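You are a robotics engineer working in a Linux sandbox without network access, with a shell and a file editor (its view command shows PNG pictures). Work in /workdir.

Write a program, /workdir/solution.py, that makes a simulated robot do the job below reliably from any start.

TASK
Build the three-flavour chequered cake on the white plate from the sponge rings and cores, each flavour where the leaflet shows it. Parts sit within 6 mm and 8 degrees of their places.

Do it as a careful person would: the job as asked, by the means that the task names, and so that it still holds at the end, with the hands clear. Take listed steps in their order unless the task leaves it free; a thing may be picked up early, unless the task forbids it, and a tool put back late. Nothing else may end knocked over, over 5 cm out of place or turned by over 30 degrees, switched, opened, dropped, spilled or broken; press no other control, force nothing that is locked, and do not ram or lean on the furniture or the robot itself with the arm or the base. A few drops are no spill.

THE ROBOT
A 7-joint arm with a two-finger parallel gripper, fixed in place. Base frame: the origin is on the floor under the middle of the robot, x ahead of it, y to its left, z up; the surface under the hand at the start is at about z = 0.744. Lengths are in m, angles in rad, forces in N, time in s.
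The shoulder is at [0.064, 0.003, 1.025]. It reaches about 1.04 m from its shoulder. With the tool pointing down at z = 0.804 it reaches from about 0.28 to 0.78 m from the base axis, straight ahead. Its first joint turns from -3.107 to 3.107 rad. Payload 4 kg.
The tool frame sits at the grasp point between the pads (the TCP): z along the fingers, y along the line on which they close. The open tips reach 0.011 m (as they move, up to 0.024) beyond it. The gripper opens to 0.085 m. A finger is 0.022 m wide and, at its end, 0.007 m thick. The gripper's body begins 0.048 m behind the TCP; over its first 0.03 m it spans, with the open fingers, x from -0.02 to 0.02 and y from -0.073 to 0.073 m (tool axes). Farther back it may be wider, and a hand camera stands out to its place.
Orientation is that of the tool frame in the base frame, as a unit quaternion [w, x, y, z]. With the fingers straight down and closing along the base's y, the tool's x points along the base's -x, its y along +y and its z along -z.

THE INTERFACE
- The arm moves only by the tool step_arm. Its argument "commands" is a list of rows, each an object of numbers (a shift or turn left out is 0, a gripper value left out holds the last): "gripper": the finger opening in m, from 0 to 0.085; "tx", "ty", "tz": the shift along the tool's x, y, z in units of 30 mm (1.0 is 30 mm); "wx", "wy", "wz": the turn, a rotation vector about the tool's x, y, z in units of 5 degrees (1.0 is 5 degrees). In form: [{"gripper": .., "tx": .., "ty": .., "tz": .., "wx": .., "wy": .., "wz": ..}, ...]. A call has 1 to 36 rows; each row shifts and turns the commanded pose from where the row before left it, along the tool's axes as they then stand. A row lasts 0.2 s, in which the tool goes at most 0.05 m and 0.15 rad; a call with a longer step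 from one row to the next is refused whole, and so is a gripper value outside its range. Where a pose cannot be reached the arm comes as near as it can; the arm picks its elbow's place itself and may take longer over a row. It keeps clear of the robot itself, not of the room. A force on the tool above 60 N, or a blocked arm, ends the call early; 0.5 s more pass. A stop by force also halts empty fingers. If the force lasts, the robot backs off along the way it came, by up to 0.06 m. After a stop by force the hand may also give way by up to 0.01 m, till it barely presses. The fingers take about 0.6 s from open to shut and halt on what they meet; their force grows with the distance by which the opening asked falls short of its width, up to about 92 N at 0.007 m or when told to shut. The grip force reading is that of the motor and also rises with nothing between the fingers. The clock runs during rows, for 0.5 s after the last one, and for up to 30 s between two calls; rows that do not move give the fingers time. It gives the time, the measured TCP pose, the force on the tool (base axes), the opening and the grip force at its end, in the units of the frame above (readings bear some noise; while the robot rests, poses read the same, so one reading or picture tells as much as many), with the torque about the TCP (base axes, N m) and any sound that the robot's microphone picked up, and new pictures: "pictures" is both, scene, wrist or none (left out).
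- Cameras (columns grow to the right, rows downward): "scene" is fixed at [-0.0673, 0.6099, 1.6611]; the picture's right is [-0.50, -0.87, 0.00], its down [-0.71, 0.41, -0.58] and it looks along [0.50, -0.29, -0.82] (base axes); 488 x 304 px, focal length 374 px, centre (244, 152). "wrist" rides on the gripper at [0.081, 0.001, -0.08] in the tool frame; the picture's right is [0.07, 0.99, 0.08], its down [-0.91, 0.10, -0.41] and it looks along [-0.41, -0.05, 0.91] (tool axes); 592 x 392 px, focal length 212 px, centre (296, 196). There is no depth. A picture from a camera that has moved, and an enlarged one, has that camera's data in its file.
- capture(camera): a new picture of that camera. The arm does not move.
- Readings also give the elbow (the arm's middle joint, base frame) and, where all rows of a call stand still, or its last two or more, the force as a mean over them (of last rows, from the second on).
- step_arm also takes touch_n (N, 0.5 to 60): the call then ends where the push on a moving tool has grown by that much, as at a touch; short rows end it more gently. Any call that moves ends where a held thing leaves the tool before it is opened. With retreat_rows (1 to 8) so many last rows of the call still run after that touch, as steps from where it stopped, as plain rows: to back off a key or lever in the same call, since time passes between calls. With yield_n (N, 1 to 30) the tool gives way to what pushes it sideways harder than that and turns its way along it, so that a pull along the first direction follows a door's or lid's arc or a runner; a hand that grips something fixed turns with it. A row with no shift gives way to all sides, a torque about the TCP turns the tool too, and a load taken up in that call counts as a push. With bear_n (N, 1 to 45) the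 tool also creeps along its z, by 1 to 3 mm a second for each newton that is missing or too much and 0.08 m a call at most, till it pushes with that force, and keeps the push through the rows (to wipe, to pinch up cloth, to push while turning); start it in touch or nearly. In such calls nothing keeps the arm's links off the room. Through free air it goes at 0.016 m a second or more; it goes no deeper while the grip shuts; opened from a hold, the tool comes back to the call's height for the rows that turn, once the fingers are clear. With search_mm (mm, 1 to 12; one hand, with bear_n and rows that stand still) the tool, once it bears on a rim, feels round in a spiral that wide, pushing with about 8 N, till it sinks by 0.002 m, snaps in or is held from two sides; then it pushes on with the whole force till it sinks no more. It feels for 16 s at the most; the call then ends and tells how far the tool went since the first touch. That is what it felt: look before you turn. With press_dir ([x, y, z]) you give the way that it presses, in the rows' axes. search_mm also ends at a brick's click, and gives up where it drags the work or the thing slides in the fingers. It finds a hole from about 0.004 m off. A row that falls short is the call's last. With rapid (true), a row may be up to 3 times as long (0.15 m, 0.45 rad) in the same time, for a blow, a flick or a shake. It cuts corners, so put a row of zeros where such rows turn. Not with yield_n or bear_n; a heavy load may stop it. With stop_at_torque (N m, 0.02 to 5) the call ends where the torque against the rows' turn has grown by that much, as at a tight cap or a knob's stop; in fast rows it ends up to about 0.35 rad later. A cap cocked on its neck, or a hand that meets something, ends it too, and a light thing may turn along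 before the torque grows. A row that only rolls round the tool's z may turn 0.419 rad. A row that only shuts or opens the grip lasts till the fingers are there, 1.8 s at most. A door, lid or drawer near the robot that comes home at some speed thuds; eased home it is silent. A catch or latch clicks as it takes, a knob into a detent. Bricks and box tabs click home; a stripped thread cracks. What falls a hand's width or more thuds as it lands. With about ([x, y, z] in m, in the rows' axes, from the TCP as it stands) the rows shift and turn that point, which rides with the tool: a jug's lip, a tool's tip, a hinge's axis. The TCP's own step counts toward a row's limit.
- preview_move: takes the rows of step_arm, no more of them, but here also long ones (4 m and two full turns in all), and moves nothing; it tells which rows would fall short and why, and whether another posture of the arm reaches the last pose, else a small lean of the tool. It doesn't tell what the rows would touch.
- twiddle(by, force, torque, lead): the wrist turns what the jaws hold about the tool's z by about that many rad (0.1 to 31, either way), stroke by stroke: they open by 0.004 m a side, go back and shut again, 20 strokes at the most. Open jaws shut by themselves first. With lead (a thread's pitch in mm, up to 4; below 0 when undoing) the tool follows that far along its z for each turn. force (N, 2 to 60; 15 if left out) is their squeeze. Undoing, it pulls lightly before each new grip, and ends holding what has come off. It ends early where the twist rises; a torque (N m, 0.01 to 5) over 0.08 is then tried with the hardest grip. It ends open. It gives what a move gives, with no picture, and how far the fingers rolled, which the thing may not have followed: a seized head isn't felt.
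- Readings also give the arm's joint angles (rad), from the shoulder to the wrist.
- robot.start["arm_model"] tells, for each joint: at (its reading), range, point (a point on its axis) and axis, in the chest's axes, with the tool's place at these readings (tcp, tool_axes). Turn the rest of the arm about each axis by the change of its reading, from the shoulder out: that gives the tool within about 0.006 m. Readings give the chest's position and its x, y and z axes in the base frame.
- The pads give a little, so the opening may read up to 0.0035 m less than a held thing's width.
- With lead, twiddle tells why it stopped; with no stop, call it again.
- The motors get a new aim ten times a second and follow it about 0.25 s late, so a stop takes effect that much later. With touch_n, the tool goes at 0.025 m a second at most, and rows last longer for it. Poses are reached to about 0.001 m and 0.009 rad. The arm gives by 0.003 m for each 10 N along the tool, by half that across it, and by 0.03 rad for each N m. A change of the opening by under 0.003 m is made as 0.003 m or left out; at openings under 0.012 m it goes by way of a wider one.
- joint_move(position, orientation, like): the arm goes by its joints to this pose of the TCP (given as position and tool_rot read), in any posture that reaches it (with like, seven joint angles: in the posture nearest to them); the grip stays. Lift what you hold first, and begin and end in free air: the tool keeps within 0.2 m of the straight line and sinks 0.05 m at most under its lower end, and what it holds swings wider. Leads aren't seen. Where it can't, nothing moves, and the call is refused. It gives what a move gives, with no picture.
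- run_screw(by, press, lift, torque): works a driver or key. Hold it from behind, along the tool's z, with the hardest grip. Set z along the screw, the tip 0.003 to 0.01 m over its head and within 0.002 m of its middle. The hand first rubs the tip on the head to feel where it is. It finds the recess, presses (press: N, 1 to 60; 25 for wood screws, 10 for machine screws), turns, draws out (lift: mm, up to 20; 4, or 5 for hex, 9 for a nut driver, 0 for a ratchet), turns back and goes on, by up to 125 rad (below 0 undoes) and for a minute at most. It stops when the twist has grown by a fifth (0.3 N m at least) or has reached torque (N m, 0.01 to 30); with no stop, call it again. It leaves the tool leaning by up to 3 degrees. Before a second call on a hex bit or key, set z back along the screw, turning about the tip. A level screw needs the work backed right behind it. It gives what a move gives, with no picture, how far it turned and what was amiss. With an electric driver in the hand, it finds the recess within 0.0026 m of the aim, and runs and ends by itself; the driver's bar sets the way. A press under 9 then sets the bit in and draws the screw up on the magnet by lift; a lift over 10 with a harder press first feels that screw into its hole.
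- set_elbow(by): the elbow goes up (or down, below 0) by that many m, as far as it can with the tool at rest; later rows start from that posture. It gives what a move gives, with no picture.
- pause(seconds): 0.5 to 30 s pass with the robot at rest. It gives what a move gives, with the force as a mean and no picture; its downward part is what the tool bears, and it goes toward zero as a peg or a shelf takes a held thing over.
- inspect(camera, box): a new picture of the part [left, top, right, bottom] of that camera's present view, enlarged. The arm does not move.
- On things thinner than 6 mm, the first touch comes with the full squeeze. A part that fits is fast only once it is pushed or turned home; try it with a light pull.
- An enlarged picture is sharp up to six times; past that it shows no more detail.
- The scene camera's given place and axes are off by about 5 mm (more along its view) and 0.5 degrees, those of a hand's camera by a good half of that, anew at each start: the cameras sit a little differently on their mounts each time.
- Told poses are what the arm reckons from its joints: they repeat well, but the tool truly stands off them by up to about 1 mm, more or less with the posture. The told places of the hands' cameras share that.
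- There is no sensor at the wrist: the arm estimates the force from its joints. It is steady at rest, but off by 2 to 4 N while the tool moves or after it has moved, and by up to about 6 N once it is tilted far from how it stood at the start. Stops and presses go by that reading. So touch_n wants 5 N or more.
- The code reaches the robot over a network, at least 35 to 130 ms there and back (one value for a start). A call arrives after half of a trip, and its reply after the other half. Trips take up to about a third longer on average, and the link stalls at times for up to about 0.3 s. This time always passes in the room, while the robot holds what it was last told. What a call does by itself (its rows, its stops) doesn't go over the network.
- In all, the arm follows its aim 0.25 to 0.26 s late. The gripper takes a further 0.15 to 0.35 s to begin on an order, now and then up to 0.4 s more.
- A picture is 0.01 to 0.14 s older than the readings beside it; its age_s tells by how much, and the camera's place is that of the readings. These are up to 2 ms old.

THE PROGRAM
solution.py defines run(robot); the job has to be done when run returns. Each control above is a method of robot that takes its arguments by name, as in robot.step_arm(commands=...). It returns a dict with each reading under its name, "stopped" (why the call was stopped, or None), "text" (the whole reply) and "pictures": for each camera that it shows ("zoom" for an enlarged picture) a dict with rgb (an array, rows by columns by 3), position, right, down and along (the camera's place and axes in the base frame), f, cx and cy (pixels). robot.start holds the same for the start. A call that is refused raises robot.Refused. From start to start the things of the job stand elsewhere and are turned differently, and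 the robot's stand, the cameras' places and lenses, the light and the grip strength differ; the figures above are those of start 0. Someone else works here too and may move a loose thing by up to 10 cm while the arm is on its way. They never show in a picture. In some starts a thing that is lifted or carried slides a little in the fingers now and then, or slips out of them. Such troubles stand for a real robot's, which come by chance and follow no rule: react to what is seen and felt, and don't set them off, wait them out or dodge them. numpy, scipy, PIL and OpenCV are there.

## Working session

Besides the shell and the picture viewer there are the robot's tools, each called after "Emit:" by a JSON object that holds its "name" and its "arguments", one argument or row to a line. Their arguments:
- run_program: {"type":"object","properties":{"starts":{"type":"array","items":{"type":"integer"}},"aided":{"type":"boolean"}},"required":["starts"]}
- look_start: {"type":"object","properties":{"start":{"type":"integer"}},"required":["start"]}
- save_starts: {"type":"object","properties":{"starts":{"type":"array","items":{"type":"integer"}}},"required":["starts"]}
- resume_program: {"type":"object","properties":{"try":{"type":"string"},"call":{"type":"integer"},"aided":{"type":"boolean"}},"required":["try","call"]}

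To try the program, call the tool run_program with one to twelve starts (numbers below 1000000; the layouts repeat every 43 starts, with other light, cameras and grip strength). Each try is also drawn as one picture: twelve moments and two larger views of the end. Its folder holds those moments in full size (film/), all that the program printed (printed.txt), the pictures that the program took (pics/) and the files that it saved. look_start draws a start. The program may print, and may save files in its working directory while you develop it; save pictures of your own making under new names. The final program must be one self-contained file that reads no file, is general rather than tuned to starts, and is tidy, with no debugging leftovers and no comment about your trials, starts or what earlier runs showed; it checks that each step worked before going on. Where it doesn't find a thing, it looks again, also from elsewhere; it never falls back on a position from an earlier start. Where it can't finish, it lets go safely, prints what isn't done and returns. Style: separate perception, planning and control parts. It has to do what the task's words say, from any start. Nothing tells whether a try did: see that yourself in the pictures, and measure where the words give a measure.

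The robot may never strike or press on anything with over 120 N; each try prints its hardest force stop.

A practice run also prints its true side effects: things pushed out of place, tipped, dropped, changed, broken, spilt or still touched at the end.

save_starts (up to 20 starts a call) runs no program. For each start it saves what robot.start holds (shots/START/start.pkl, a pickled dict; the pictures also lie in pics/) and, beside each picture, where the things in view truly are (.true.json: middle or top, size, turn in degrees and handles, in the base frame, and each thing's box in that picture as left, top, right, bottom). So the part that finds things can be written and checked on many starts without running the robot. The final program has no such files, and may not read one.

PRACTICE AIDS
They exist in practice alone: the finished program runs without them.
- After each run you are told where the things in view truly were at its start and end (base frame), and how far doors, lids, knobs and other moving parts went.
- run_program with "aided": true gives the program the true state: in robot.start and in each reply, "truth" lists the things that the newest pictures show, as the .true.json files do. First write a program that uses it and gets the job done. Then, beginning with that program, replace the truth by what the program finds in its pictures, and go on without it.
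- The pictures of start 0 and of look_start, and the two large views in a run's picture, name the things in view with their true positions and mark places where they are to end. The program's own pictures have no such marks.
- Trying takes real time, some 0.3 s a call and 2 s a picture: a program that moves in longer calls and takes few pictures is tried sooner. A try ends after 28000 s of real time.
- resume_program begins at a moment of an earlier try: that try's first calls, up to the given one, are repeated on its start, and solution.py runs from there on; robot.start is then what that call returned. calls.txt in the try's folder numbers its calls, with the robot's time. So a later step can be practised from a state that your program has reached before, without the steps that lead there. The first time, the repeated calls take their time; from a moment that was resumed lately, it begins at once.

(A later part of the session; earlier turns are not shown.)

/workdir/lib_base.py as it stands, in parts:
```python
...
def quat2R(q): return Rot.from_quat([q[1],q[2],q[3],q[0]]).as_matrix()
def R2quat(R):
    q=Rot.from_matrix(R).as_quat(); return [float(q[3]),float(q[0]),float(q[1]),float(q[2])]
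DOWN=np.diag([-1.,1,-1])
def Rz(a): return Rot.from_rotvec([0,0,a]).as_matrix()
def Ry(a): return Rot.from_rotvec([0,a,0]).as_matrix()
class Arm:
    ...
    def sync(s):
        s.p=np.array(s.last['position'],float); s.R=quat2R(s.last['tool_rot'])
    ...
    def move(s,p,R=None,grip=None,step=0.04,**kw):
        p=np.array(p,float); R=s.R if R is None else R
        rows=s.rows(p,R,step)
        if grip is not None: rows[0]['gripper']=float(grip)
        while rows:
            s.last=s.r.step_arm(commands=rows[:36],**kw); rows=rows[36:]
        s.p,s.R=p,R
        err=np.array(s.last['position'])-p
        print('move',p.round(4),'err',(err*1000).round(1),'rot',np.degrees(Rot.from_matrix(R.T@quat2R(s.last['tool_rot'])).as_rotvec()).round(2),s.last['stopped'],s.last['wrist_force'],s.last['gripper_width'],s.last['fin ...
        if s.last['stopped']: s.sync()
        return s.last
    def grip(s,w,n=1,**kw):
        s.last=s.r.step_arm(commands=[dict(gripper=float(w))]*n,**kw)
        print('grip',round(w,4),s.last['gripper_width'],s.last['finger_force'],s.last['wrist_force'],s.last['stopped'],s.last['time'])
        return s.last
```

Emit:
{"name": "run_program", "arguments": {
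  "starts": [0],
  "aided": true
}}

```text
start 0: the program ran to its end; ended at 9 s after 9 calls; force stops 0; side effects: none; picture: runs/003_start0/film.png
truly, at the start (base frame, m): cake plate middle [0.555, 0.298, 0.768], turned -67.0 degrees; large cocoa sponge ring middle [0.512, 0.462, 0.773], turned -126.0 degrees; small lemon sponge ring middle [0.35, 0.498, 0.773], turned -166.0 degrees; cherry sponge core middle [0.338, 0.286, 0.773], turned -62.0 degrees; large lemon sponge ring middle [0.574, 0.104, 0.773], turned 72.0 degrees; small cherry sponge ring middle [0.512, -0.043, 0.773], turned 98.0 degrees; cocoa sponge core middle [0.413, 0.338, 0.773], turned 136.0 degrees; large cherry sponge ring middle [0.414, 0.655, 0.773], turned 39.0 degrees; small cocoa sponge ring middle [0.396, -0.021, 0.773], turned -170.0 degrees; lemon sponge core middle [0.683, -0.001, 0.773], turned 122.0 degrees; olive work board middle [0.479, 0.286, 0.752], turned -80.0 degrees
truly, at the end (base frame, m): cake plate middle [0.555, 0.298, 0.768], turned -67.0 degrees; large cocoa sponge ring middle [0.512, 0.462, 0.773], turned -126.0 degrees; small lemon sponge ring middle [0.35, 0.498, 0.773], turned -166.0 degrees; cherry sponge core middle [0.338, 0.286, 0.773], turned -62.0 degrees; large lemon sponge ring middle [0.574, 0.104, 0.773], turned 72.0 degrees; small cherry sponge ring middle [0.512, -0.043, 0.773], turned 98.0 degrees; cocoa sponge core middle [0.413, 0.338, 0.773], turned 136.0 degrees; large cherry sponge ring middle [0.414, 0.655, 0.773], turned 39.0 degrees; small cocoa sponge ring middle [0.396, -0.021, 0.773], turned -170.0 degrees; lemon sponge core middle [0.683, -0.001, 0.773], turned 122.0 degrees; olive work board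 middle [0.479, 0.286, 0.752], turned -80.0 degrees; cake leaflet middle [0.803, 0.406, 0.876], turned -77.0 degrees
the tool's z of: [5.934, -1.047]
chest position: [-0.0002, -0.0002, 1.0248]
chest axes: [[1.0, 0.0, 0.0], [0.0, 1.0, 0.0], [0.0, 0.0, 1.0]]
{'stopped': None, 'text': 'would fall short: row 7, 8 (row 7: joint 7 at its end (1 is at the shoulder); short by 0.021 m and 0.0 rad; no clear posture reaches the last pose from here; it does with the tool turned by [-0.017, -0.524, 0.0] rad about the base axes)', 'would fall short': 'row 7, 8 (row 7: joint 7 at its end (1 is at the shoulder); short by 0.021 m and 0.0 rad; no clear posture reaches the last pose from here; it does with the tool turned by [-0.017, -0.524, 0.0] rad about the base axes)', 'truth': [{'name': 'cake plate', 'centre': [0.555, 0.298, 0.768], 'size': [0.167, 0.167, 0.014], 'yaw': -67.0, 'tilt': 0, 'foot_top_z': [0.761, 0.775]}, {'name': 'large cocoa sponge ring', 'centre': [0.512, 0.462, 0.773], 'size': [0.134, 0.134, 0.024], 'yaw': -126.0, 'tilt': 0, 'foot_top_z': [0.761, 0.785]}, {'name': 'small lemon sponge ring', 'centre': [0.35, 0.498, 0.773], 'size': [0.088, 0.086, 0.024], 'yaw': -166.0, 'tilt': 0, 'foot_top_z': [0.761, 0.785]}, {'name': 'cherry sponge core', 'centre': [0.338, 0.286, 0.773], 'size': [0.043, 0.042, 0.024], 'yaw': -62.0, 'tilt': 0, 'foot_top_z': [0.761, 0.785]}, {'name': 'large lemon sponge ring', 'centre': [0.574, 0.104, 0.773], 'size': [0.134, 0.134, 0.024], 'yaw': 72.0, 'tilt': 0, 'foot_top_z': [0.761, 0.785]}, {'name': 'small cherry sponge ring', 'centre': [0.512, -0.043, 0.773], 'size': [0.088, 0.086, 0.024], 'yaw': 98.0, 'tilt': 0, 'foot_top_z': [0.761, 0.785]}, {'name': 'cocoa sponge core', 'centre': [0.413, 0.338, 0.773], 'size': [0.043, 0.042, 0.024], 'yaw': 136.0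, 'tilt': 0, 'foot_top_z': [0.761, 0.785]}, {'name': 'large cherry sponge ring', 'centre': [0.414, 0.655, 0.773], 'size': [0.134, 0.134, 0.024], 'yaw': 39.0, 'tilt': 0, 'foot_top_z': [0.761, 0.785]}, {'name': 'small cocoa sponge ring', 'centre': [0.396, -0.021, 0.773], 'size': [0.088, 0.086, 0.024], 'yaw': -170.0, 'tilt': 0, 'foot_top_z': [0.761, 0.785]}, {'name': 'lemon sponge core', 'centre': [0.683, -0.001, 0.773], 'size': [0.043, 0.042, 0.024], 'yaw': 122.0, 'tilt': 0, 'foot_top_z': [0.761, 0.785]}, {'name': 'olive work board', 'centre': [0.479, 0.286, 0.752], 'size': [0.754, 0.3, 0.017], 'yaw': -80.0, 'tilt': 0, 'foot_top_z': [0.744, 0.761]}, {'name': 'cake leaflet', 'centre': [0.803, 0.406, 0.876], 'size': [0.42, 0.193, 0.265], 'yaw': -77.0, 'tilt': 0, 'foot_top_z': [0.744, 1.009]}], 'pictures': {}}
```

```bash
cd /workdir; ls runs/003_start0 runs/003_start0/pics; cut -c1-400 runs/003_start0/printed.txt; cat runs/003_start0/calls.txt | cut -c1-200; file runs/003_start0/pics/*png
```

```text
runs/003_start0:
calls.txt
film
film.png
pics
printed.txt
solution.py

runs/003_start0/pics:
000_scene.json
000_scene.png
000_wrist.json
000_wrist.png
001_zoom.json
001_zoom.png
002_scene.json
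002_scene.png
002_wrist.json
002_wrist.png
003_scene.json
003_scene.png
003_wrist.json
003_wrist.png
004_zoom.json
004_zoom.png
005_wrist.json
005_wrist.png
006_zoom.json
006_zoom.png
007_wrist.json
007_wrist.png
008_wrist.json
008_wrist.png
[{'name': 'cake plate', 'centre': [0.555, 0.298, 0.768], 'size': [0.167, 0.167, 0.014], 'yaw': -67.0, 'tilt': 0, 'foot_top_z': [0.761, 0.775]}, {'name': 'large cocoa sponge ring', 'centre': [0.512, 0.462, 0.773], 'size': [0.134, 0.134, 0.024], 'yaw': -126.0, 'tilt': 0, 'foot_top_z': [0.761, 0.785]}, {'name': 'small lemon sponge ring', 'centre': [0.35, 0.498, 0.773], 'size': [0.088, 0.086, 0.024], 
1.90 times; it has an f, cx and cy of its own {'position': array([-0.0673,  0.6099,  1.6611]), 'right': array([-0.4962, -0.8682,  0.    ]), 'down': array([-0.7098,  0.4056, -0.5758]), 'along': array([ 0.5   , -0.2857, -0.8176]), 'f': 711.1, 'cx': 422.6, 'cy': 288.8, 'age_s': 0.089} (304, 488, 3)
move [0.555 0.298 1.018] err [-12.3 -40.6  10.6] rot [-0.12  0.1   1.4 ] None [-0.8, -0.6, -0.7] 0.0852 0.1
time: 2.3
position: [0.5427, 0.2574, 1.0286]
tool_rot: [-0.001, -0.075, 0.997, 0.001]
wrist_force: [-0.8, -0.6, -0.7]
wrist_torque: [-0.01, -0.11, 0.08]
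gripper_width: 0.0852
finger_force: 0.1
joint angles: [3.061, -0.962, 1.641, 1.121, 0.986, 1.77, 2.213]
elbow: [0.4009, -0.015, 1.271]
out of reach, approached as far as the arm can: row 8 (row 8: joint 1 at its end (1 is at the shoulder); short by 0.008 m and 0.0 rad)
joints allow a turn about the tool's z of: [5.236, -0.873]
chest position: [-0.0002, -0.0002, 1.0248]
chest axes: [[1.0, 0.0001, 0.0], [-0.0001, 1.0, 0.0], [0.0, 0.0, 1.0]]
move [0.615 0.298 0.968] err [-12.4 -41.4  10.4] rot [0.54 0.19 1.46] None [0.6, 0.7, 0.4] 0.0852 0.1
time: 3.7
position: [0.6026, 0.2566, 0.9784]
tool_rot: [0.245, -0.071, 0.967, 0.02]
wrist_force: [0.6, 0.7, 0.4]
wrist_torque: [-0.17, -0.03, -0.12]
gripper_width: 0.0852
finger_force: 0.1
joint angles: [2.892, -0.909, 1.684, 1.648, 1.391, 1.257, 1.866]
elbow: [0.381, -0.0689, 1.2882]
joints allow a turn about the tool's z of: [5.061, -1.222]
chest position: [-0.0002, -0.0002, 1.0248]
chest axes: [[1.0, 0.0, 0.0], [0.0, 1.0, 0.0], [0.0, 0.0, 1.0]]
1.96 times; it has an f, cx and cy of its own
move [0.574 0.104 0.873] err [-17.4 -40.5  10.2] rot [-0.11  0.    1.49] None [1.4, -0.2, 0.4] 0.0852 0.0
move [0.574 0.104 0.873] err [-17.5 -40.8  10.4] rot [-0.11  0.    1.49] None [1.1, 0.4, 0.8] 0.0204 0.1
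grip 0.02 0.0204 0.0 [1.2, 0.5, 0.8] None 9.2
time: 9.2
position: [0.5565, 0.0632, 0.8834]
tool_rot: [0.0, 0.013, 1.0, 0.001]
wrist_force: [1.2, 0.5, 0.8]
mean force: [1.21, 0.42, 0.79]
wrist_torque: [0.0, 0.21, 0.01]
gripper_width: 0.0204
finger_force: 0.0
joint angles: [2.559, -1.098, 1.686, 1.588, 1.098, 1.459, 2.164]
elbow: [0.3768, -0.194, 1.2221]
joints allow a turn about the tool's z of: [5.934, -1.047]
chest position: [-0.0002, -0.0002, 1.0248]
chest axes: [[1.0, 0.0, 0.0], [0.0, 1.0, 0.0], [0.0, 0.0, 1.0]]
{'stopped': None, 'text': 'would fall short: row 7, 8 (row 7: joint 7 at its end (1 is at the shoulder); short by 0.021 m and 0.0 rad; no clear posture reaches the last pose from here; it does with the tool turned by [-0.017, -0.524, 0.0] rad about the base axes)', 'would fall short': 'row 7, 8 (row 7: joint 7 at its end (1 is at the shoulder); short by 0.021 m and 0.0 rad; no clear posture reache
1 0.1 s inspect
2 2.3 s step_arm
3 3.7 s step_arm
4 3.8 s inspect
5 6.3 s step_arm
6 6.3 s inspect
7 8.5 s step_arm
8 9.2 s step_arm
9 9.3 s preview_movebash: file: command not found
```

View /workdir/runs/003_start0/film.png

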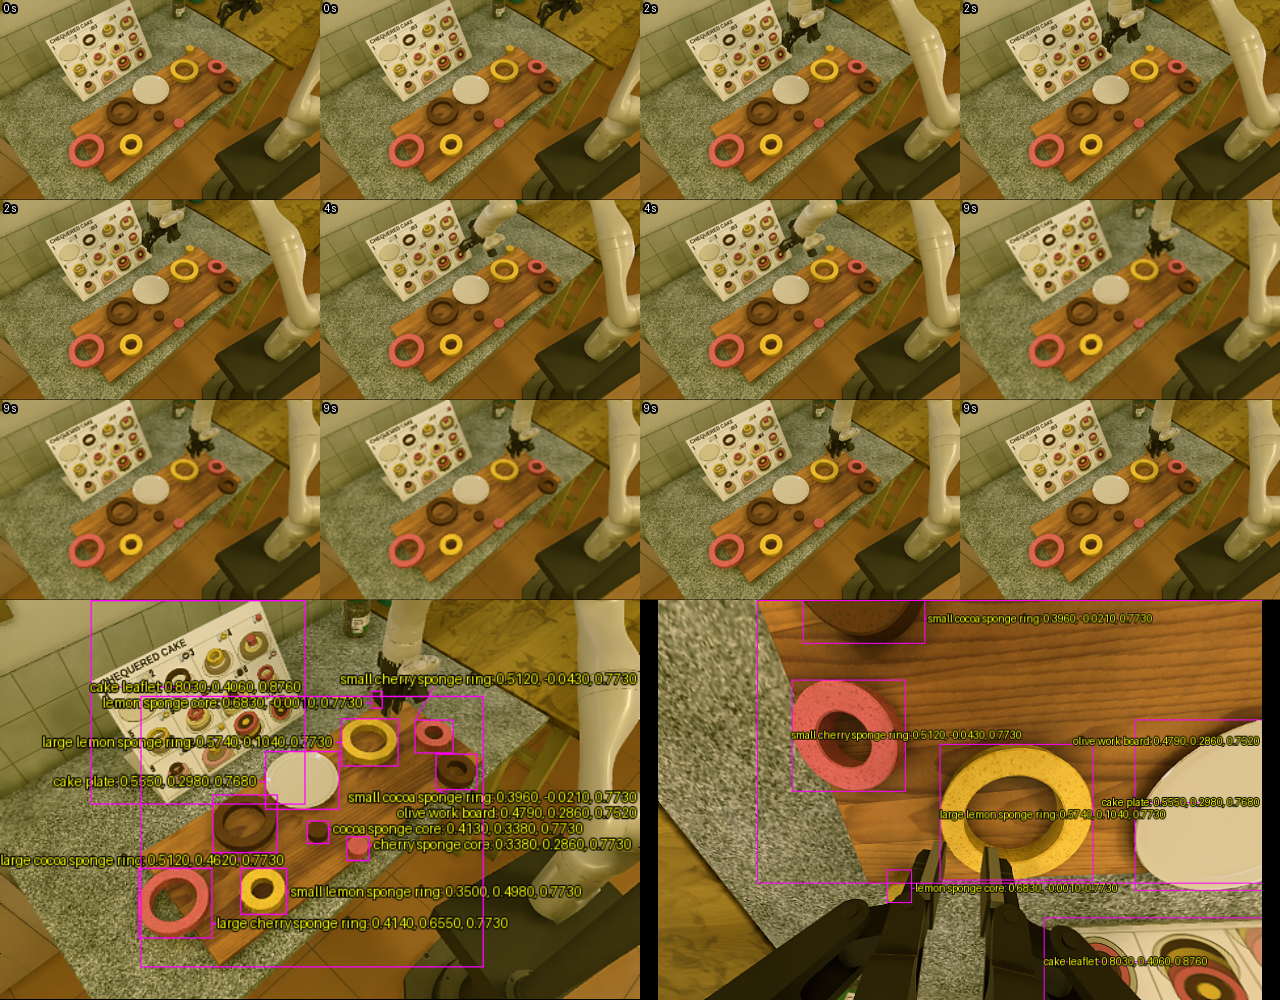

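```bash
cd /workdir; cat > mont.py <<'E'
import sys,cv2,numpy as np
def mont(files,out,cols=2,scale=1.0,label=True):
    ims=[cv2.imread(f) if isinstance(f,str) else f for f in files]
    h=max(i.shape[0] for i in ims); w=max(i.shape[1] for i in ims)
    o=[]
    for f,i in zip(files,ims):
        c=np.zeros((h,w,3),np.uint8); c[:i.shape[0],:i.shape[1]]=i
        c=cv2.resize(c,None,fx=scale,fy=scale,interpolation=cv2.INTER_CUBIC if scale>1 else cv2.INTER_AREA)
        if label and isinstance(f,str): cv2.putText(c,'/'.join(f.split('/')[-3::2]),(3,12),0,0.4,(255,255,0),1)
        o.append(c)
    while len(o)%cols: o.append(o[0]*0)
    cv2.imwrite(out,np.vstack([np.hstack(o[i:i+cols]) for i in range(0,len(o),cols)]))
if __name__=='__main__': mont(sys.argv[4:],sys.argv[1],int(sys.argv[2]),float(sys.argv[3]))
E
p=runs/003_start0/pics; python3 mont.py v/a.png 2 1.3 $p/001_zoom.png $p/002_wrist.png $p/003_wrist.png $p/004_zoom.png $p/005_wrist.png $p/006_zoom.png
```

```text
(no output)
```

View /workdir/v/a.png

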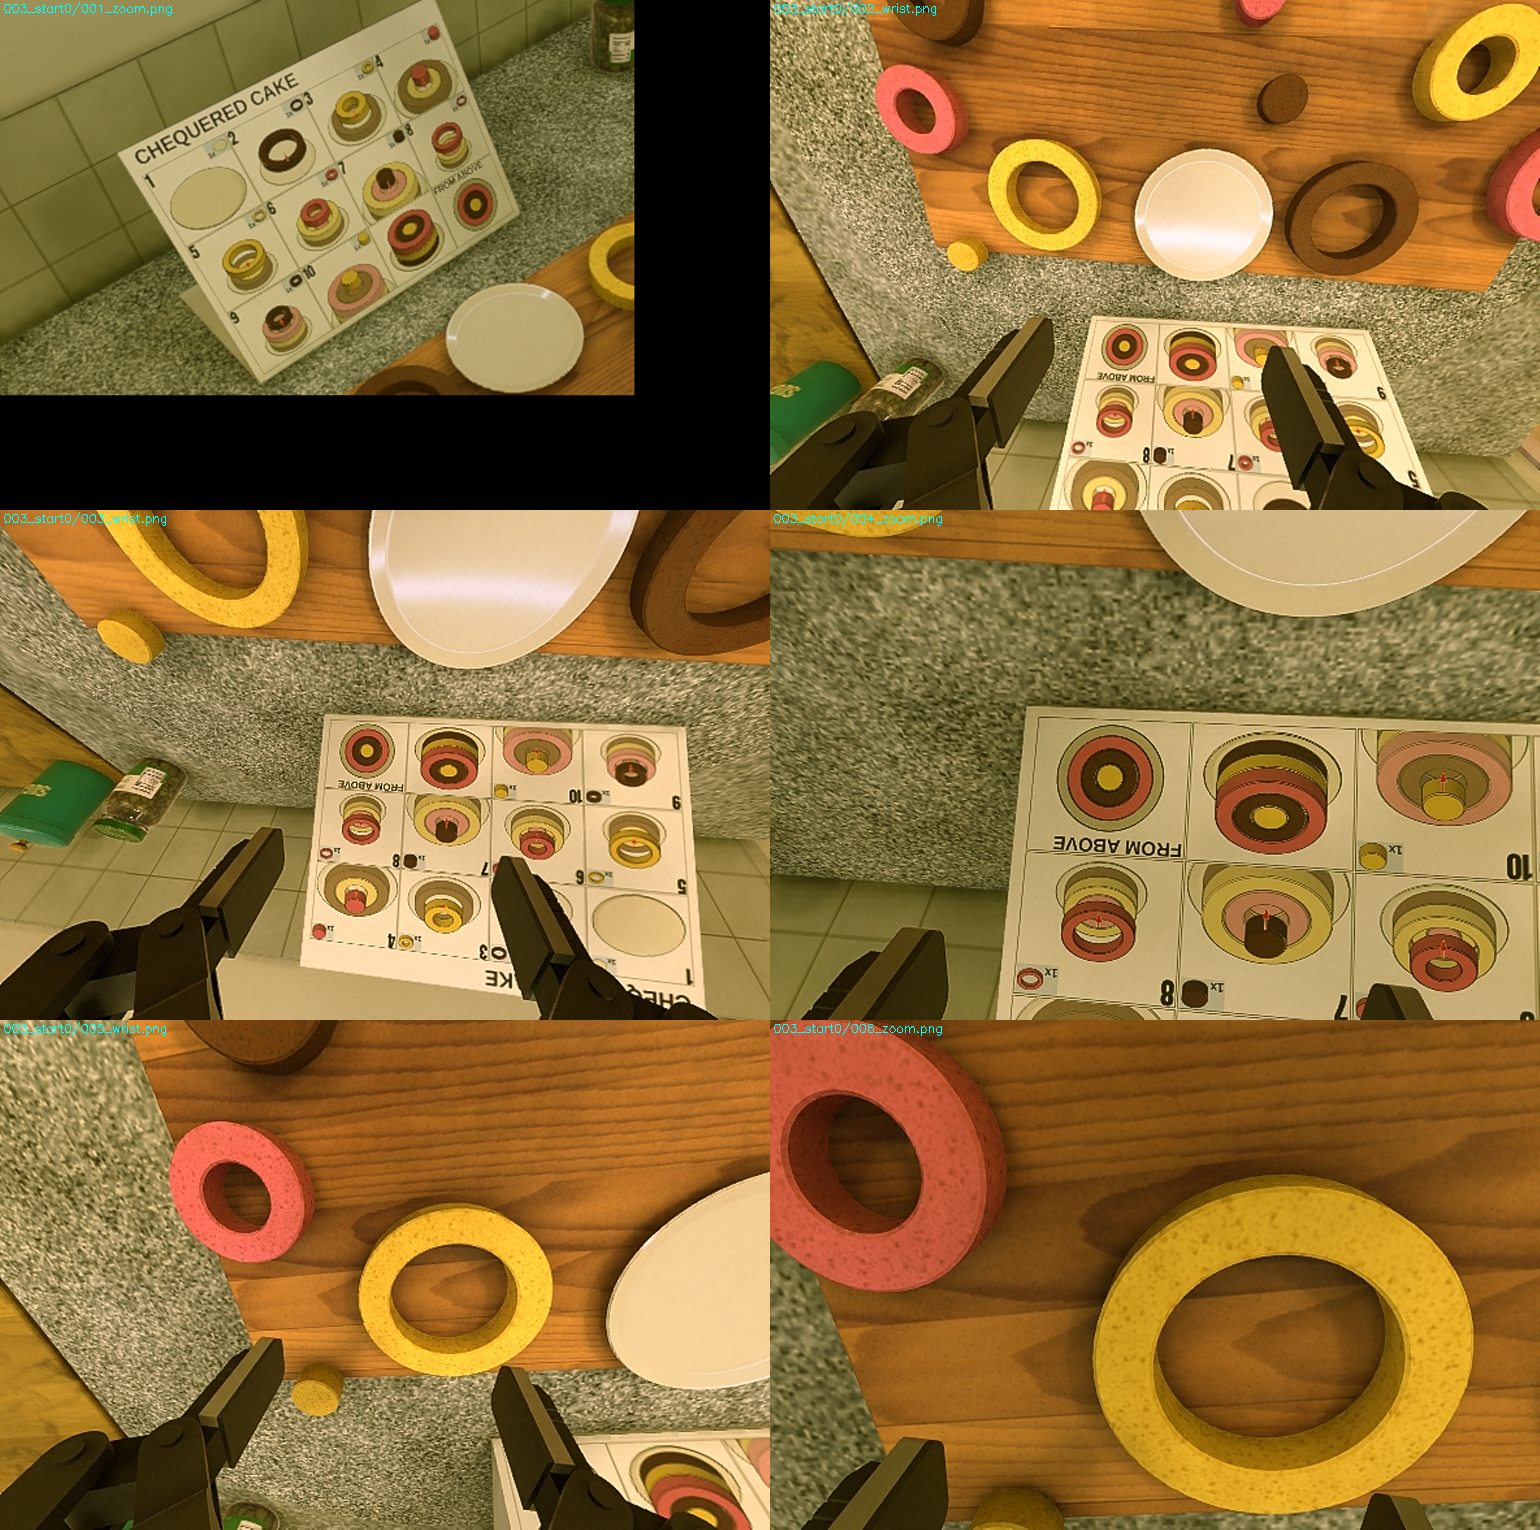

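```bash
cd /workdir; cat > m3.py <<'E'
import pickle, numpy as np
from lib_base import *
np.set_printoptions(precision=3,suppress=True,linewidth=200)
def fk(m,q,chest):
    R=np.eye(3);t=np.zeros(3);pts=[]
    for a,p,ax,qq in zip(m['at'],m['point'],m['axis'],q):
        p=np.array(p);ax=np.array(ax)/np.linalg.norm(ax)
        pts.append(R@p+t+chest)
        Rj=Rot.from_rotvec(ax*(qq-a)).as_matrix()
        t=t+R@(p-Rj@p);R=R@Rj
    return R@m['tcp']+t+chest, R@np.array(m['tool_axes']).T,pts
for i in range(30):
    s=pickle.load(open(f'shots/{i}/start.pkl','rb'))
    w=s['pictures']['wrist']; R=quat2R(s['tool_rot'])
    print(i,s['joint angles'],s['chest position'],R.T@(w['position']-s['position']),R.T@w['along'],R.T@w['right'])
s=pickle.load(open(f'shots/0/start.pkl','rb'))
for q in ([0]*7,[0,0.3,0,1.3,0,1.54,1.57],s['joint angles']):
    print(fk(s['arm_model'],q,np.array(s['chest position'])))
E
python3 m3.py
```

```text
0 [2.22, -0.735, 1.382, 1.501, 0.733, 1.749, 2.398] [-0.0002, -0.0002, 1.0248] [ 0.082  0.001 -0.079] [-0.414 -0.046  0.909] [0.073 0.994 0.084]
1 [0.866, 0.267, 0.03, 1.388, -0.009, 1.487, 2.306] [0.0001, 0.0001, 1.0248] [ 0.075 -0.003 -0.08 ] [-0.412  0.055  0.909] [ 0.067  0.997 -0.03 ]
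2 [-0.112, 0.494, 0.595, 1.401, -0.279, 1.33, -2.423] [0.0, 0.0, 1.0249] [ 0.078 -0.001 -0.085] [-0.364  0.026  0.931] [ 0.025  1.    -0.018]
3 [-0.792, 0.255, 0.037, 1.403, -0.01, 1.484, -2.311] [-0.0001, 0.0, 1.0247] [ 0.076  0.004 -0.082] [-0.441 -0.027  0.897] [-0.012  1.     0.024]
4 [0.152, 0.483, 0.764, 1.515, -0.344, 1.281, -2.487] [-0.0001, 0.0, 1.0248] [ 0.077 -0.001 -0.083] [-0.379 -0.028  0.925] [0.033 0.999 0.044]
5 [-0.84, 0.284, 0.021, 1.6, -0.01, 1.255, -2.279] [-0.0001, -0.0, 1.0248] [ 0.08  -0.002 -0.086] [-0.375 -0.05   0.926] [-0.07   0.997  0.026]
6 [-0.035, 0.213, 0.37, 1.449, -0.077, 1.494, -2.74] [0.0002, 0.0, 1.0248] [ 0.083  0.003 -0.085] [-0.436  0.057  0.898] [-0.065  0.993 -0.095]
7 [-0.314, 0.476, 0.49, 1.337, -0.222, 1.381, -2.342] [0.0, 0.0001, 1.0247] [ 0.077  0.006 -0.08 ] [-0.496  0.046  0.867] [ 0.01   0.999 -0.048]
8 [-0.051, 0.456, 0.677, 1.443, -0.288, 1.342, -2.4] [-0.0, 0.0001, 1.0248] [ 0.078  0.001 -0.082] [-0.436 -0.025  0.9  ] [-0.092  0.996 -0.017]
9 [0.777, 0.281, -0.049, 1.585, 0.014, 1.276, 2.311] [-0.0, 0.0, 1.025] [ 0.083  0.002 -0.079] [-0.403 -0.011  0.915] [-0.074  0.997 -0.021]
10 [-0.03, 0.302, -0.627, 1.571, 0.182, 1.328, 2.522] [0.0, -0.0003, 1.0247] [ 0.078 -0.005 -0.084] [-0.486 -0.051  0.873] [-0.109  0.994 -0.003]
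11 [-0.841, 0.386, 0.033, 1.473, -0.012, 1.283, -2.265] [0.0001, -0.0001, 1.0248] [ 0.08   0.    -0.085] [-0.402  0.013  0.915] [0.054 0.999 0.01 ]
12 [-0.028, 0.218, 0.431, 1.457, -0.091, 1.487, -2.683] [-0.0, 0.0001, 1.0249] [ 0.078 -0.002 -0.08 ] [-0.442 -0.06   0.895] [-0.096  0.995  0.02 ]
13 [0.932, 0.265, -0.03, 1.414, 0.007, 1.463, 2.178] [-0.0, -0.0001, 1.0247] [ 0.083  0.006 -0.08 ] [-0.507 -0.052  0.861] [0.021 0.997 0.072]
14 [-0.005, 0.302, -0.63, 1.562, 0.182, 1.337, 2.498] [-0.0, -0.0, 1.0249] [ 0.082  0.006 -0.081] [-0.355  0.021  0.935] [ 0.015  1.    -0.017]
15 [0.737, 0.255, -0.058, 1.487, 0.016, 1.4, 2.346] [0.0001, -0.0, 1.0247] [ 0.08  -0.005 -0.083] [-0.359  0.03   0.933] [-0.071  0.996 -0.059]
16 [1.051, 0.264, 0.086, 1.374, -0.023, 1.503, 2.175] [-0.0, -0.0, 1.0248] [ 0.084 -0.001 -0.085] [-0.433 -0.065  0.899] [0.045 0.995 0.094]
17 [-0.799, 0.251, 0.003, 1.447, 0.0, 1.443, -2.339] [-0.0001, -0.0001, 1.0249] [ 0.077 -0.003 -0.079] [-0.429  0.013  0.903] [0.048 0.999 0.009]
18 [-0.019, 0.246, 0.646, 1.487, -0.148, 1.457, -2.475] [-0.0, -0.0001, 1.0247] [ 0.079  0.005 -0.081] [-0.483 -0.005  0.875] [0.005 1.    0.008]
19 [0.133, 0.229, 0.433, 1.573, -0.098, 1.361, -2.829] [0.0001, 0.0001, 1.025] [ 0.083  0.004 -0.081] [-0.397  0.056  0.916] [ 0.085  0.996 -0.024]
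20 [-0.616, 0.415, -1.115, 1.538, 0.375, 1.422, 2.62] [-0.0, 0.0, 1.0248] [ 0.081  0.001 -0.079] [-0.387  0.026  0.922] [0.092 0.996 0.01 ]
21 [-0.552, 0.438, -1.122, 1.585, 0.401, 1.372, 2.529] [-0.0002, -0.0001, 1.0247] [ 0.081  0.005 -0.08 ] [-0.486  0.042  0.873] [ 0.013  0.999 -0.041]
22 [0.262, 0.506, -0.449, 1.367, 0.218, 1.318, 2.424] [0.0001, -0.0001, 1.0248] [ 0.082 -0.002 -0.081] [-0.445  0.044  0.895] [-0.003  0.999 -0.051]
23 [-0.339, 0.614, -0.97, 1.349, 0.501, 1.431, 2.531] [0.0, 0.0001, 1.0248] [ 0.075 -0.002 -0.078] [-0.492 -0.059  0.869] [-0.026  0.998  0.053]
24 [0.653, 0.25, -0.133, 1.676, 0.035, 1.218, 2.349] [-0.0, 0.0001, 1.0248] [ 0.076 -0.004 -0.082] [-0.353  0.063  0.934] [ 0.112  0.993 -0.025]
25 [-0.185, 0.234, 0.482, 1.456, -0.11, 1.478, -2.473] [0.0, 0.0, 1.0247] [ 0.08  -0.002 -0.081] [-0.421  0.008  0.907] [ 0.016  1.    -0.001]
26 [-1.018, 0.312, 0.003, 1.599, 0.0, 1.23, -2.119] [0.0001, 0.0001, 1.0249] [ 0.078  0.004 -0.08 ] [-0.453  0.045  0.89 ] [ 0.074  0.997 -0.013]
27 [-0.805, 0.248, 0.0, 1.426, 0.0, 1.466, -2.339] [-0.0001, -0.0001, 1.0249] [ 0.079  0.006 -0.085] [-0.491  0.054  0.869] [ 0.101  0.995 -0.005]
28 [1.395, 0.319, 0.049, 1.401, -0.016, 1.421, 1.796] [-0.0, 0.0001, 1.0248] [ 0.082  0.003 -0.079] [-0.478  0.054  0.877] [-0.03   0.997 -0.078]
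29 [0.178, 0.3, -0.468, 1.375, 0.133, 1.496, 2.505] [0.0001, 0.0002, 1.0249] [ 0.082  0.003 -0.079] [-0.353  0.063  0.933] [ 0.054  0.997 -0.047]
(array([0.06 , 0.001, 2.069]), array([[-1., -0.,  0.],
       [ 0., -1., -0.],
       [ 0., -0.,  1.]]), [array([ 0.06 , -0.   ,  0.896]), array([ 0.06 , -0.006,  1.025]), array([ 0.06 , -0.012,  1.235]), array([ 0.06 , -0.006,  1.446]), array([0.06 , 0.001, 1.654]), array([0.06 , 0.001, 1.76 ]), array([0.06 , 0.001, 1.927])])
(array([0.499, 0.001, 1.108]), array([[ 0.001,  1.   ,  0.002],
       [ 1.   , -0.001,  0.   ],
       [ 0.   ,  0.002, -1.   ]]), [array([ 0.06 , -0.   ,  0.896]), array([ 0.06 , -0.006,  1.025]), array([ 0.122, -0.012,  1.226]), array([ 0.184, -0.006,  1.427]), array([0.392, 0.001, 1.421]), array([0.498, 0.001, 1.418]), array([0.499, 0.001, 1.25 ])])
(array([ 0.46 , -0.002,  1.092]), array([[-1.   ,  0.001, -0.   ],
       [ 0.001,  1.   ,  0.   ],
       [ 0.   ,  0.   , -1.   ]]), [array([ 0.06 , -0.   ,  0.896]), array([0.064, 0.003, 1.025]), array([ 0.154, -0.105,  1.181]), array([ 0.236, -0.215,  1.341]), array([ 0.383, -0.073,  1.382]), array([ 0.46 , -0.002,  1.401]), array([ 0.46 , -0.002,  1.234])])
```

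```bash
cd /workdir; python3 - <<'E'
s=open('lib_base.py').read()
s=s.replace("""        p=np.array(p,float); R=s.R if R is None else R
""","""        p=np.array(p,float); R=s.R if R is None else R
        s.sync()
""")
s=s.replace("s.last['stopped'],s.last['wrist_force'],s.last['gripper_width'],s.last['finger_force'])","s.last['stopped'],s.last['wrist_force'],s.last['gripper_width'],s.last['finger_force'],s.last['joint angles'],[l for l in s.last['text'].split('\\n') if l.split(':')[0] not in KNOWN])")
s=s.replace("s.last['stopped'],s.last['time'])","s.last['stopped'],s.last['time'],[l for l in s.last['text'].split('\\n') if l.split(':')[0] not in KNOWN])")
s+='''
KNOWN=['time','position','tool_rot','wrist_force','wrist_torque','gripper_width','finger_force','joint angles','elbow','chest position','chest axes',"joints allow a turn about the tool's z of"]
def tool(heading,lean=0): return Rz(heading+np.pi)@DOWN@Ry(lean)
def tip(w): return 0.0105+np.sqrt(0.0572**2-(w/2-0.005)**2)-0.0432
'''
open('lib_base.py','w').write(s)
E
cat lib_base.py > solution.py; cat >> solution.py <<'E'
def run(robot):
    a=Arm(robot)
    T={t['name']:t for t in robot.start['truth']}
    R=tool(np.pi*0.75)
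    a.last=robot.joint_move(position=[0.45,0.1,1.09],orientation=R2quat(R),like=[0.2,0.3,0,1.4,0,1.45,2.1]); print(a.last['text']); a.sync()
    for name,mid,wall,comp in [('cocoa sponge core',0,0.043,0.001),('cherry sponge core',0,0.043,0.003),('lemon sponge core',0,0.043,0.006),
        ('large lemon sponge ring',0.05625,0.0215,0.001),('large cocoa sponge ring',0.05625,0.0215,0.003),('small lemon sponge ring',0.0335,0.021,0.002),('small cherry sponge ring',0.0335,0.021,0.006)]:
        print('---',name,comp)
        c=np.array(T[name]['centre']); top=T[name]['foot_top_z'][1]
        R=tool(np.arctan2(c[1],c[0])+np.pi*0.6)
        g=c+R[:,1]*mid; g[2]=top+tip(wall)-(0.018 if 'large' in name else 0.011)
        a.move(g+[0,0,0.06],R,grip=wall+0.016)
        a.move(g,R,step=0.02)
        a.grip(wall+0.004)
        a.grip(wall-comp,3)
        a.move(g+[0,0,0.04],R,step=0.01,pictures='wrist')
        print([t for t in a.last['truth'] if t['name']==name])
        a.last=robot.pause(seconds=3)
        print([t for t in a.last['truth'] if t['name']==name])
        a.move(g+[0,0,0.0005],R,step=0.01)
        a.grip(wall+0.012)
        a.move(g+[0,0,0.06],R)
E
```

```text
(no output)
```

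Emit:
{"name": "run_program", "arguments": {
  "starts": [0],
  "aided": true
}}

```text
start 0: the program ran to its end; ended at 114 s after 64 calls; force stops 0; side effects: cake cherry inner broken; cake lemon core broken; cake lemon inner broken; picture: runs/004_start0/film.png
truly, at the start (base frame, m): cake plate middle [0.555, 0.298, 0.768], turned -67.0 degrees; large cocoa sponge ring middle [0.512, 0.462, 0.773], turned -126.0 degrees; small lemon sponge ring middle [0.35, 0.498, 0.773], turned -166.0 degrees; cherry sponge core middle [0.338, 0.286, 0.773], turned -62.0 degrees; large lemon sponge ring middle [0.574, 0.104, 0.773], turned 72.0 degrees; small cherry sponge ring middle [0.512, -0.043, 0.773], turned 98.0 degrees; cocoa sponge core middle [0.413, 0.338, 0.773], turned 136.0 degrees; large cherry sponge ring middle [0.414, 0.655, 0.773], turned 39.0 degrees; small cocoa sponge ring middle [0.396, -0.021, 0.773], turned -170.0 degrees; lemon sponge core middle [0.683, -0.001, 0.773], turned 122.0 degrees; olive work board middle [0.479, 0.286, 0.752], turned -80.0 degrees
truly, at the end (base frame, m): cake plate middle [0.555, 0.298, 0.768], turned -67.0 degrees; large cocoa sponge ring middle [0.512, 0.463, 0.773], turned -126.0 degrees; small lemon sponge ring middle [0.357, 0.519, 0.772], turned -166.0 degrees; cherry sponge core middle [0.337, 0.285, 0.773], turned -62.0 degrees; large lemon sponge ring middle [0.575, 0.105, 0.773], turned 72.0 degrees; small cherry sponge ring middle [0.514, -0.042, 0.773], turned 99.0 degrees; cocoa sponge core middle [0.413, 0.337, 0.773], turned 136.0 degrees; large cherry sponge ring middle [0.414, 0.655, 0.773], turned 39.0 degrees; small cocoa sponge ring middle [0.396, -0.021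, 0.773], turned -170.0 degrees; lemon sponge core middle [0.683, 0.0, 0.773], turned 122.0 degrees; olive work board middle [0.479, 0.286, 0.752], turned -80.0 degrees
eld thing left the tool; the commanded pose is now the measured one 88.7 ['mean force: [0.46, 0.54, 0.39]', 'stopped in row 3: the held thing left the tool; the commanded pose is now the measured one']
move [0.3599 0.53   0.8382] err [-0.4  0.4 -0.4] rot [-0.23  0.03  0.04] None [0.5, -0.5, -1.0] 0.0189 2.6 [0.96, 0.904, -0.202, 1.141, 0.176, 1.108, 1.679] []
[{'name': 'small lemon sponge ring', 'centre': [0.351, 0.502, 0.805], 'size': [0.088, 0.086, 0.024], 'yaw': -166.0, 'tilt': 10, 'foot_top_z': [0.782, 0.828]}]
[{'name': 'small lemon sponge ring', 'centre': [0.356, 0.517, 0.773], 'size': [0.088, 0.086, 0.024], 'yaw': -166.0, 'tilt': 0, 'foot_top_z': [0.761, 0.785]}]
move [0.3599 0.53   0.7987] err [0.2 0.5 4.4] rot [-0.34  0.05  0.04] None [0.3, -0.5, 8.1] 0.0189 0.0 [0.958, 0.948, -0.201, 1.173, 0.188, 1.031, 1.672] []
grip 0.033 0.0328 0.1 [0.7, -0.4, 6.4] None 96.5 ['mean force: [0.41, -0.48, 6.1]']
move [0.3599 0.53   0.8582] err [-0.6 -1.1 -3.6] rot [0.13 0.1  0.04] None [1.2, 0.1, 0.1] 0.0328 0.0 [0.953, 0.888, -0.216, 1.122, 0.182, 1.15, 1.677] []
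--- small cherry sponge ring 0.006
move [ 0.5446 -0.0354  0.8582] err [2.3 0.1 1.9] rot [-0.07 -0.09 -0.04] None [0.3, 0.4, 0.3] 0.0368 0.1 [-0.051, 0.618, 0.038, 1.637, -0.028, 0.887, 1.902] []
move [ 0.5446 -0.0354  0.7982] err [-0.7  0.4 -0.6] rot [ 0.27 -0.21 -0.13] None [0.4, 0.0, -0.5] 0.0368 0.1 [-0.042, 0.717, 0.049, 1.696, -0.042, 0.73, 1.913] []
grip 0.025 0.0244 0.1 [0.5, 0.0, -0.6] None 103.7 ['mean force: [0.47, -0.03, -0.56]']
grip 0.015 0.0164 13.7 [0.6, -0.1, -0.4] None 105.4 ['mean force: [0.49, -0.07, -0.41]']
move [ 0.5446 -0.0354  0.8382] err [0.2 0.3 0.6] rot [ 0.02 -0.16 -0.04] None [0.1, -0.6, -0.3] 0.0164 12.8 [-0.044, 0.648, 0.045, 1.665, -0.031, 0.831, 1.904] []
[{'name': 'small cherry sponge ring', 'centre': [0.514, -0.042, 0.814], 'size': [0.088, 0.086, 0.024], 'yaw': 99.0, 'tilt': 0, 'foot_top_z': [0.801, 0.826]}]
[{'name': 'small cherry sponge ring', 'centre': [0.514, -0.042, 0.813], 'size': [0.088, 0.086, 0.024], 'yaw': 99.0, 'tilt': 0, 'foot_top_z': [0.801, 0.825]}]
move [ 0.5446 -0.0354  0.7987] err [-0.8 -0.3 -0.5] rot [-0.18  0.14 -0.13] None [1.0, -0.4, 0.1] 0.0164 12.2 [-0.059, 0.714, 0.03, 1.703, -0.037, 0.723, 1.913] []
grip 0.033 0.0328 0.0 [0.9, -0.1, 0.8] None 113.1 ['mean force: [0.91, -0.27, 0.57]']
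move [ 0.5446 -0.0354  0.8582] err [ 0.2 -0.1  1.1] rot [0.07 0.09 0.45] None [1.0, -0.4, -0.6] 0.0328 0.0 [-0.038, 0.616, 0.059, 1.641, -0.045, 0.888, 1.909] []
```

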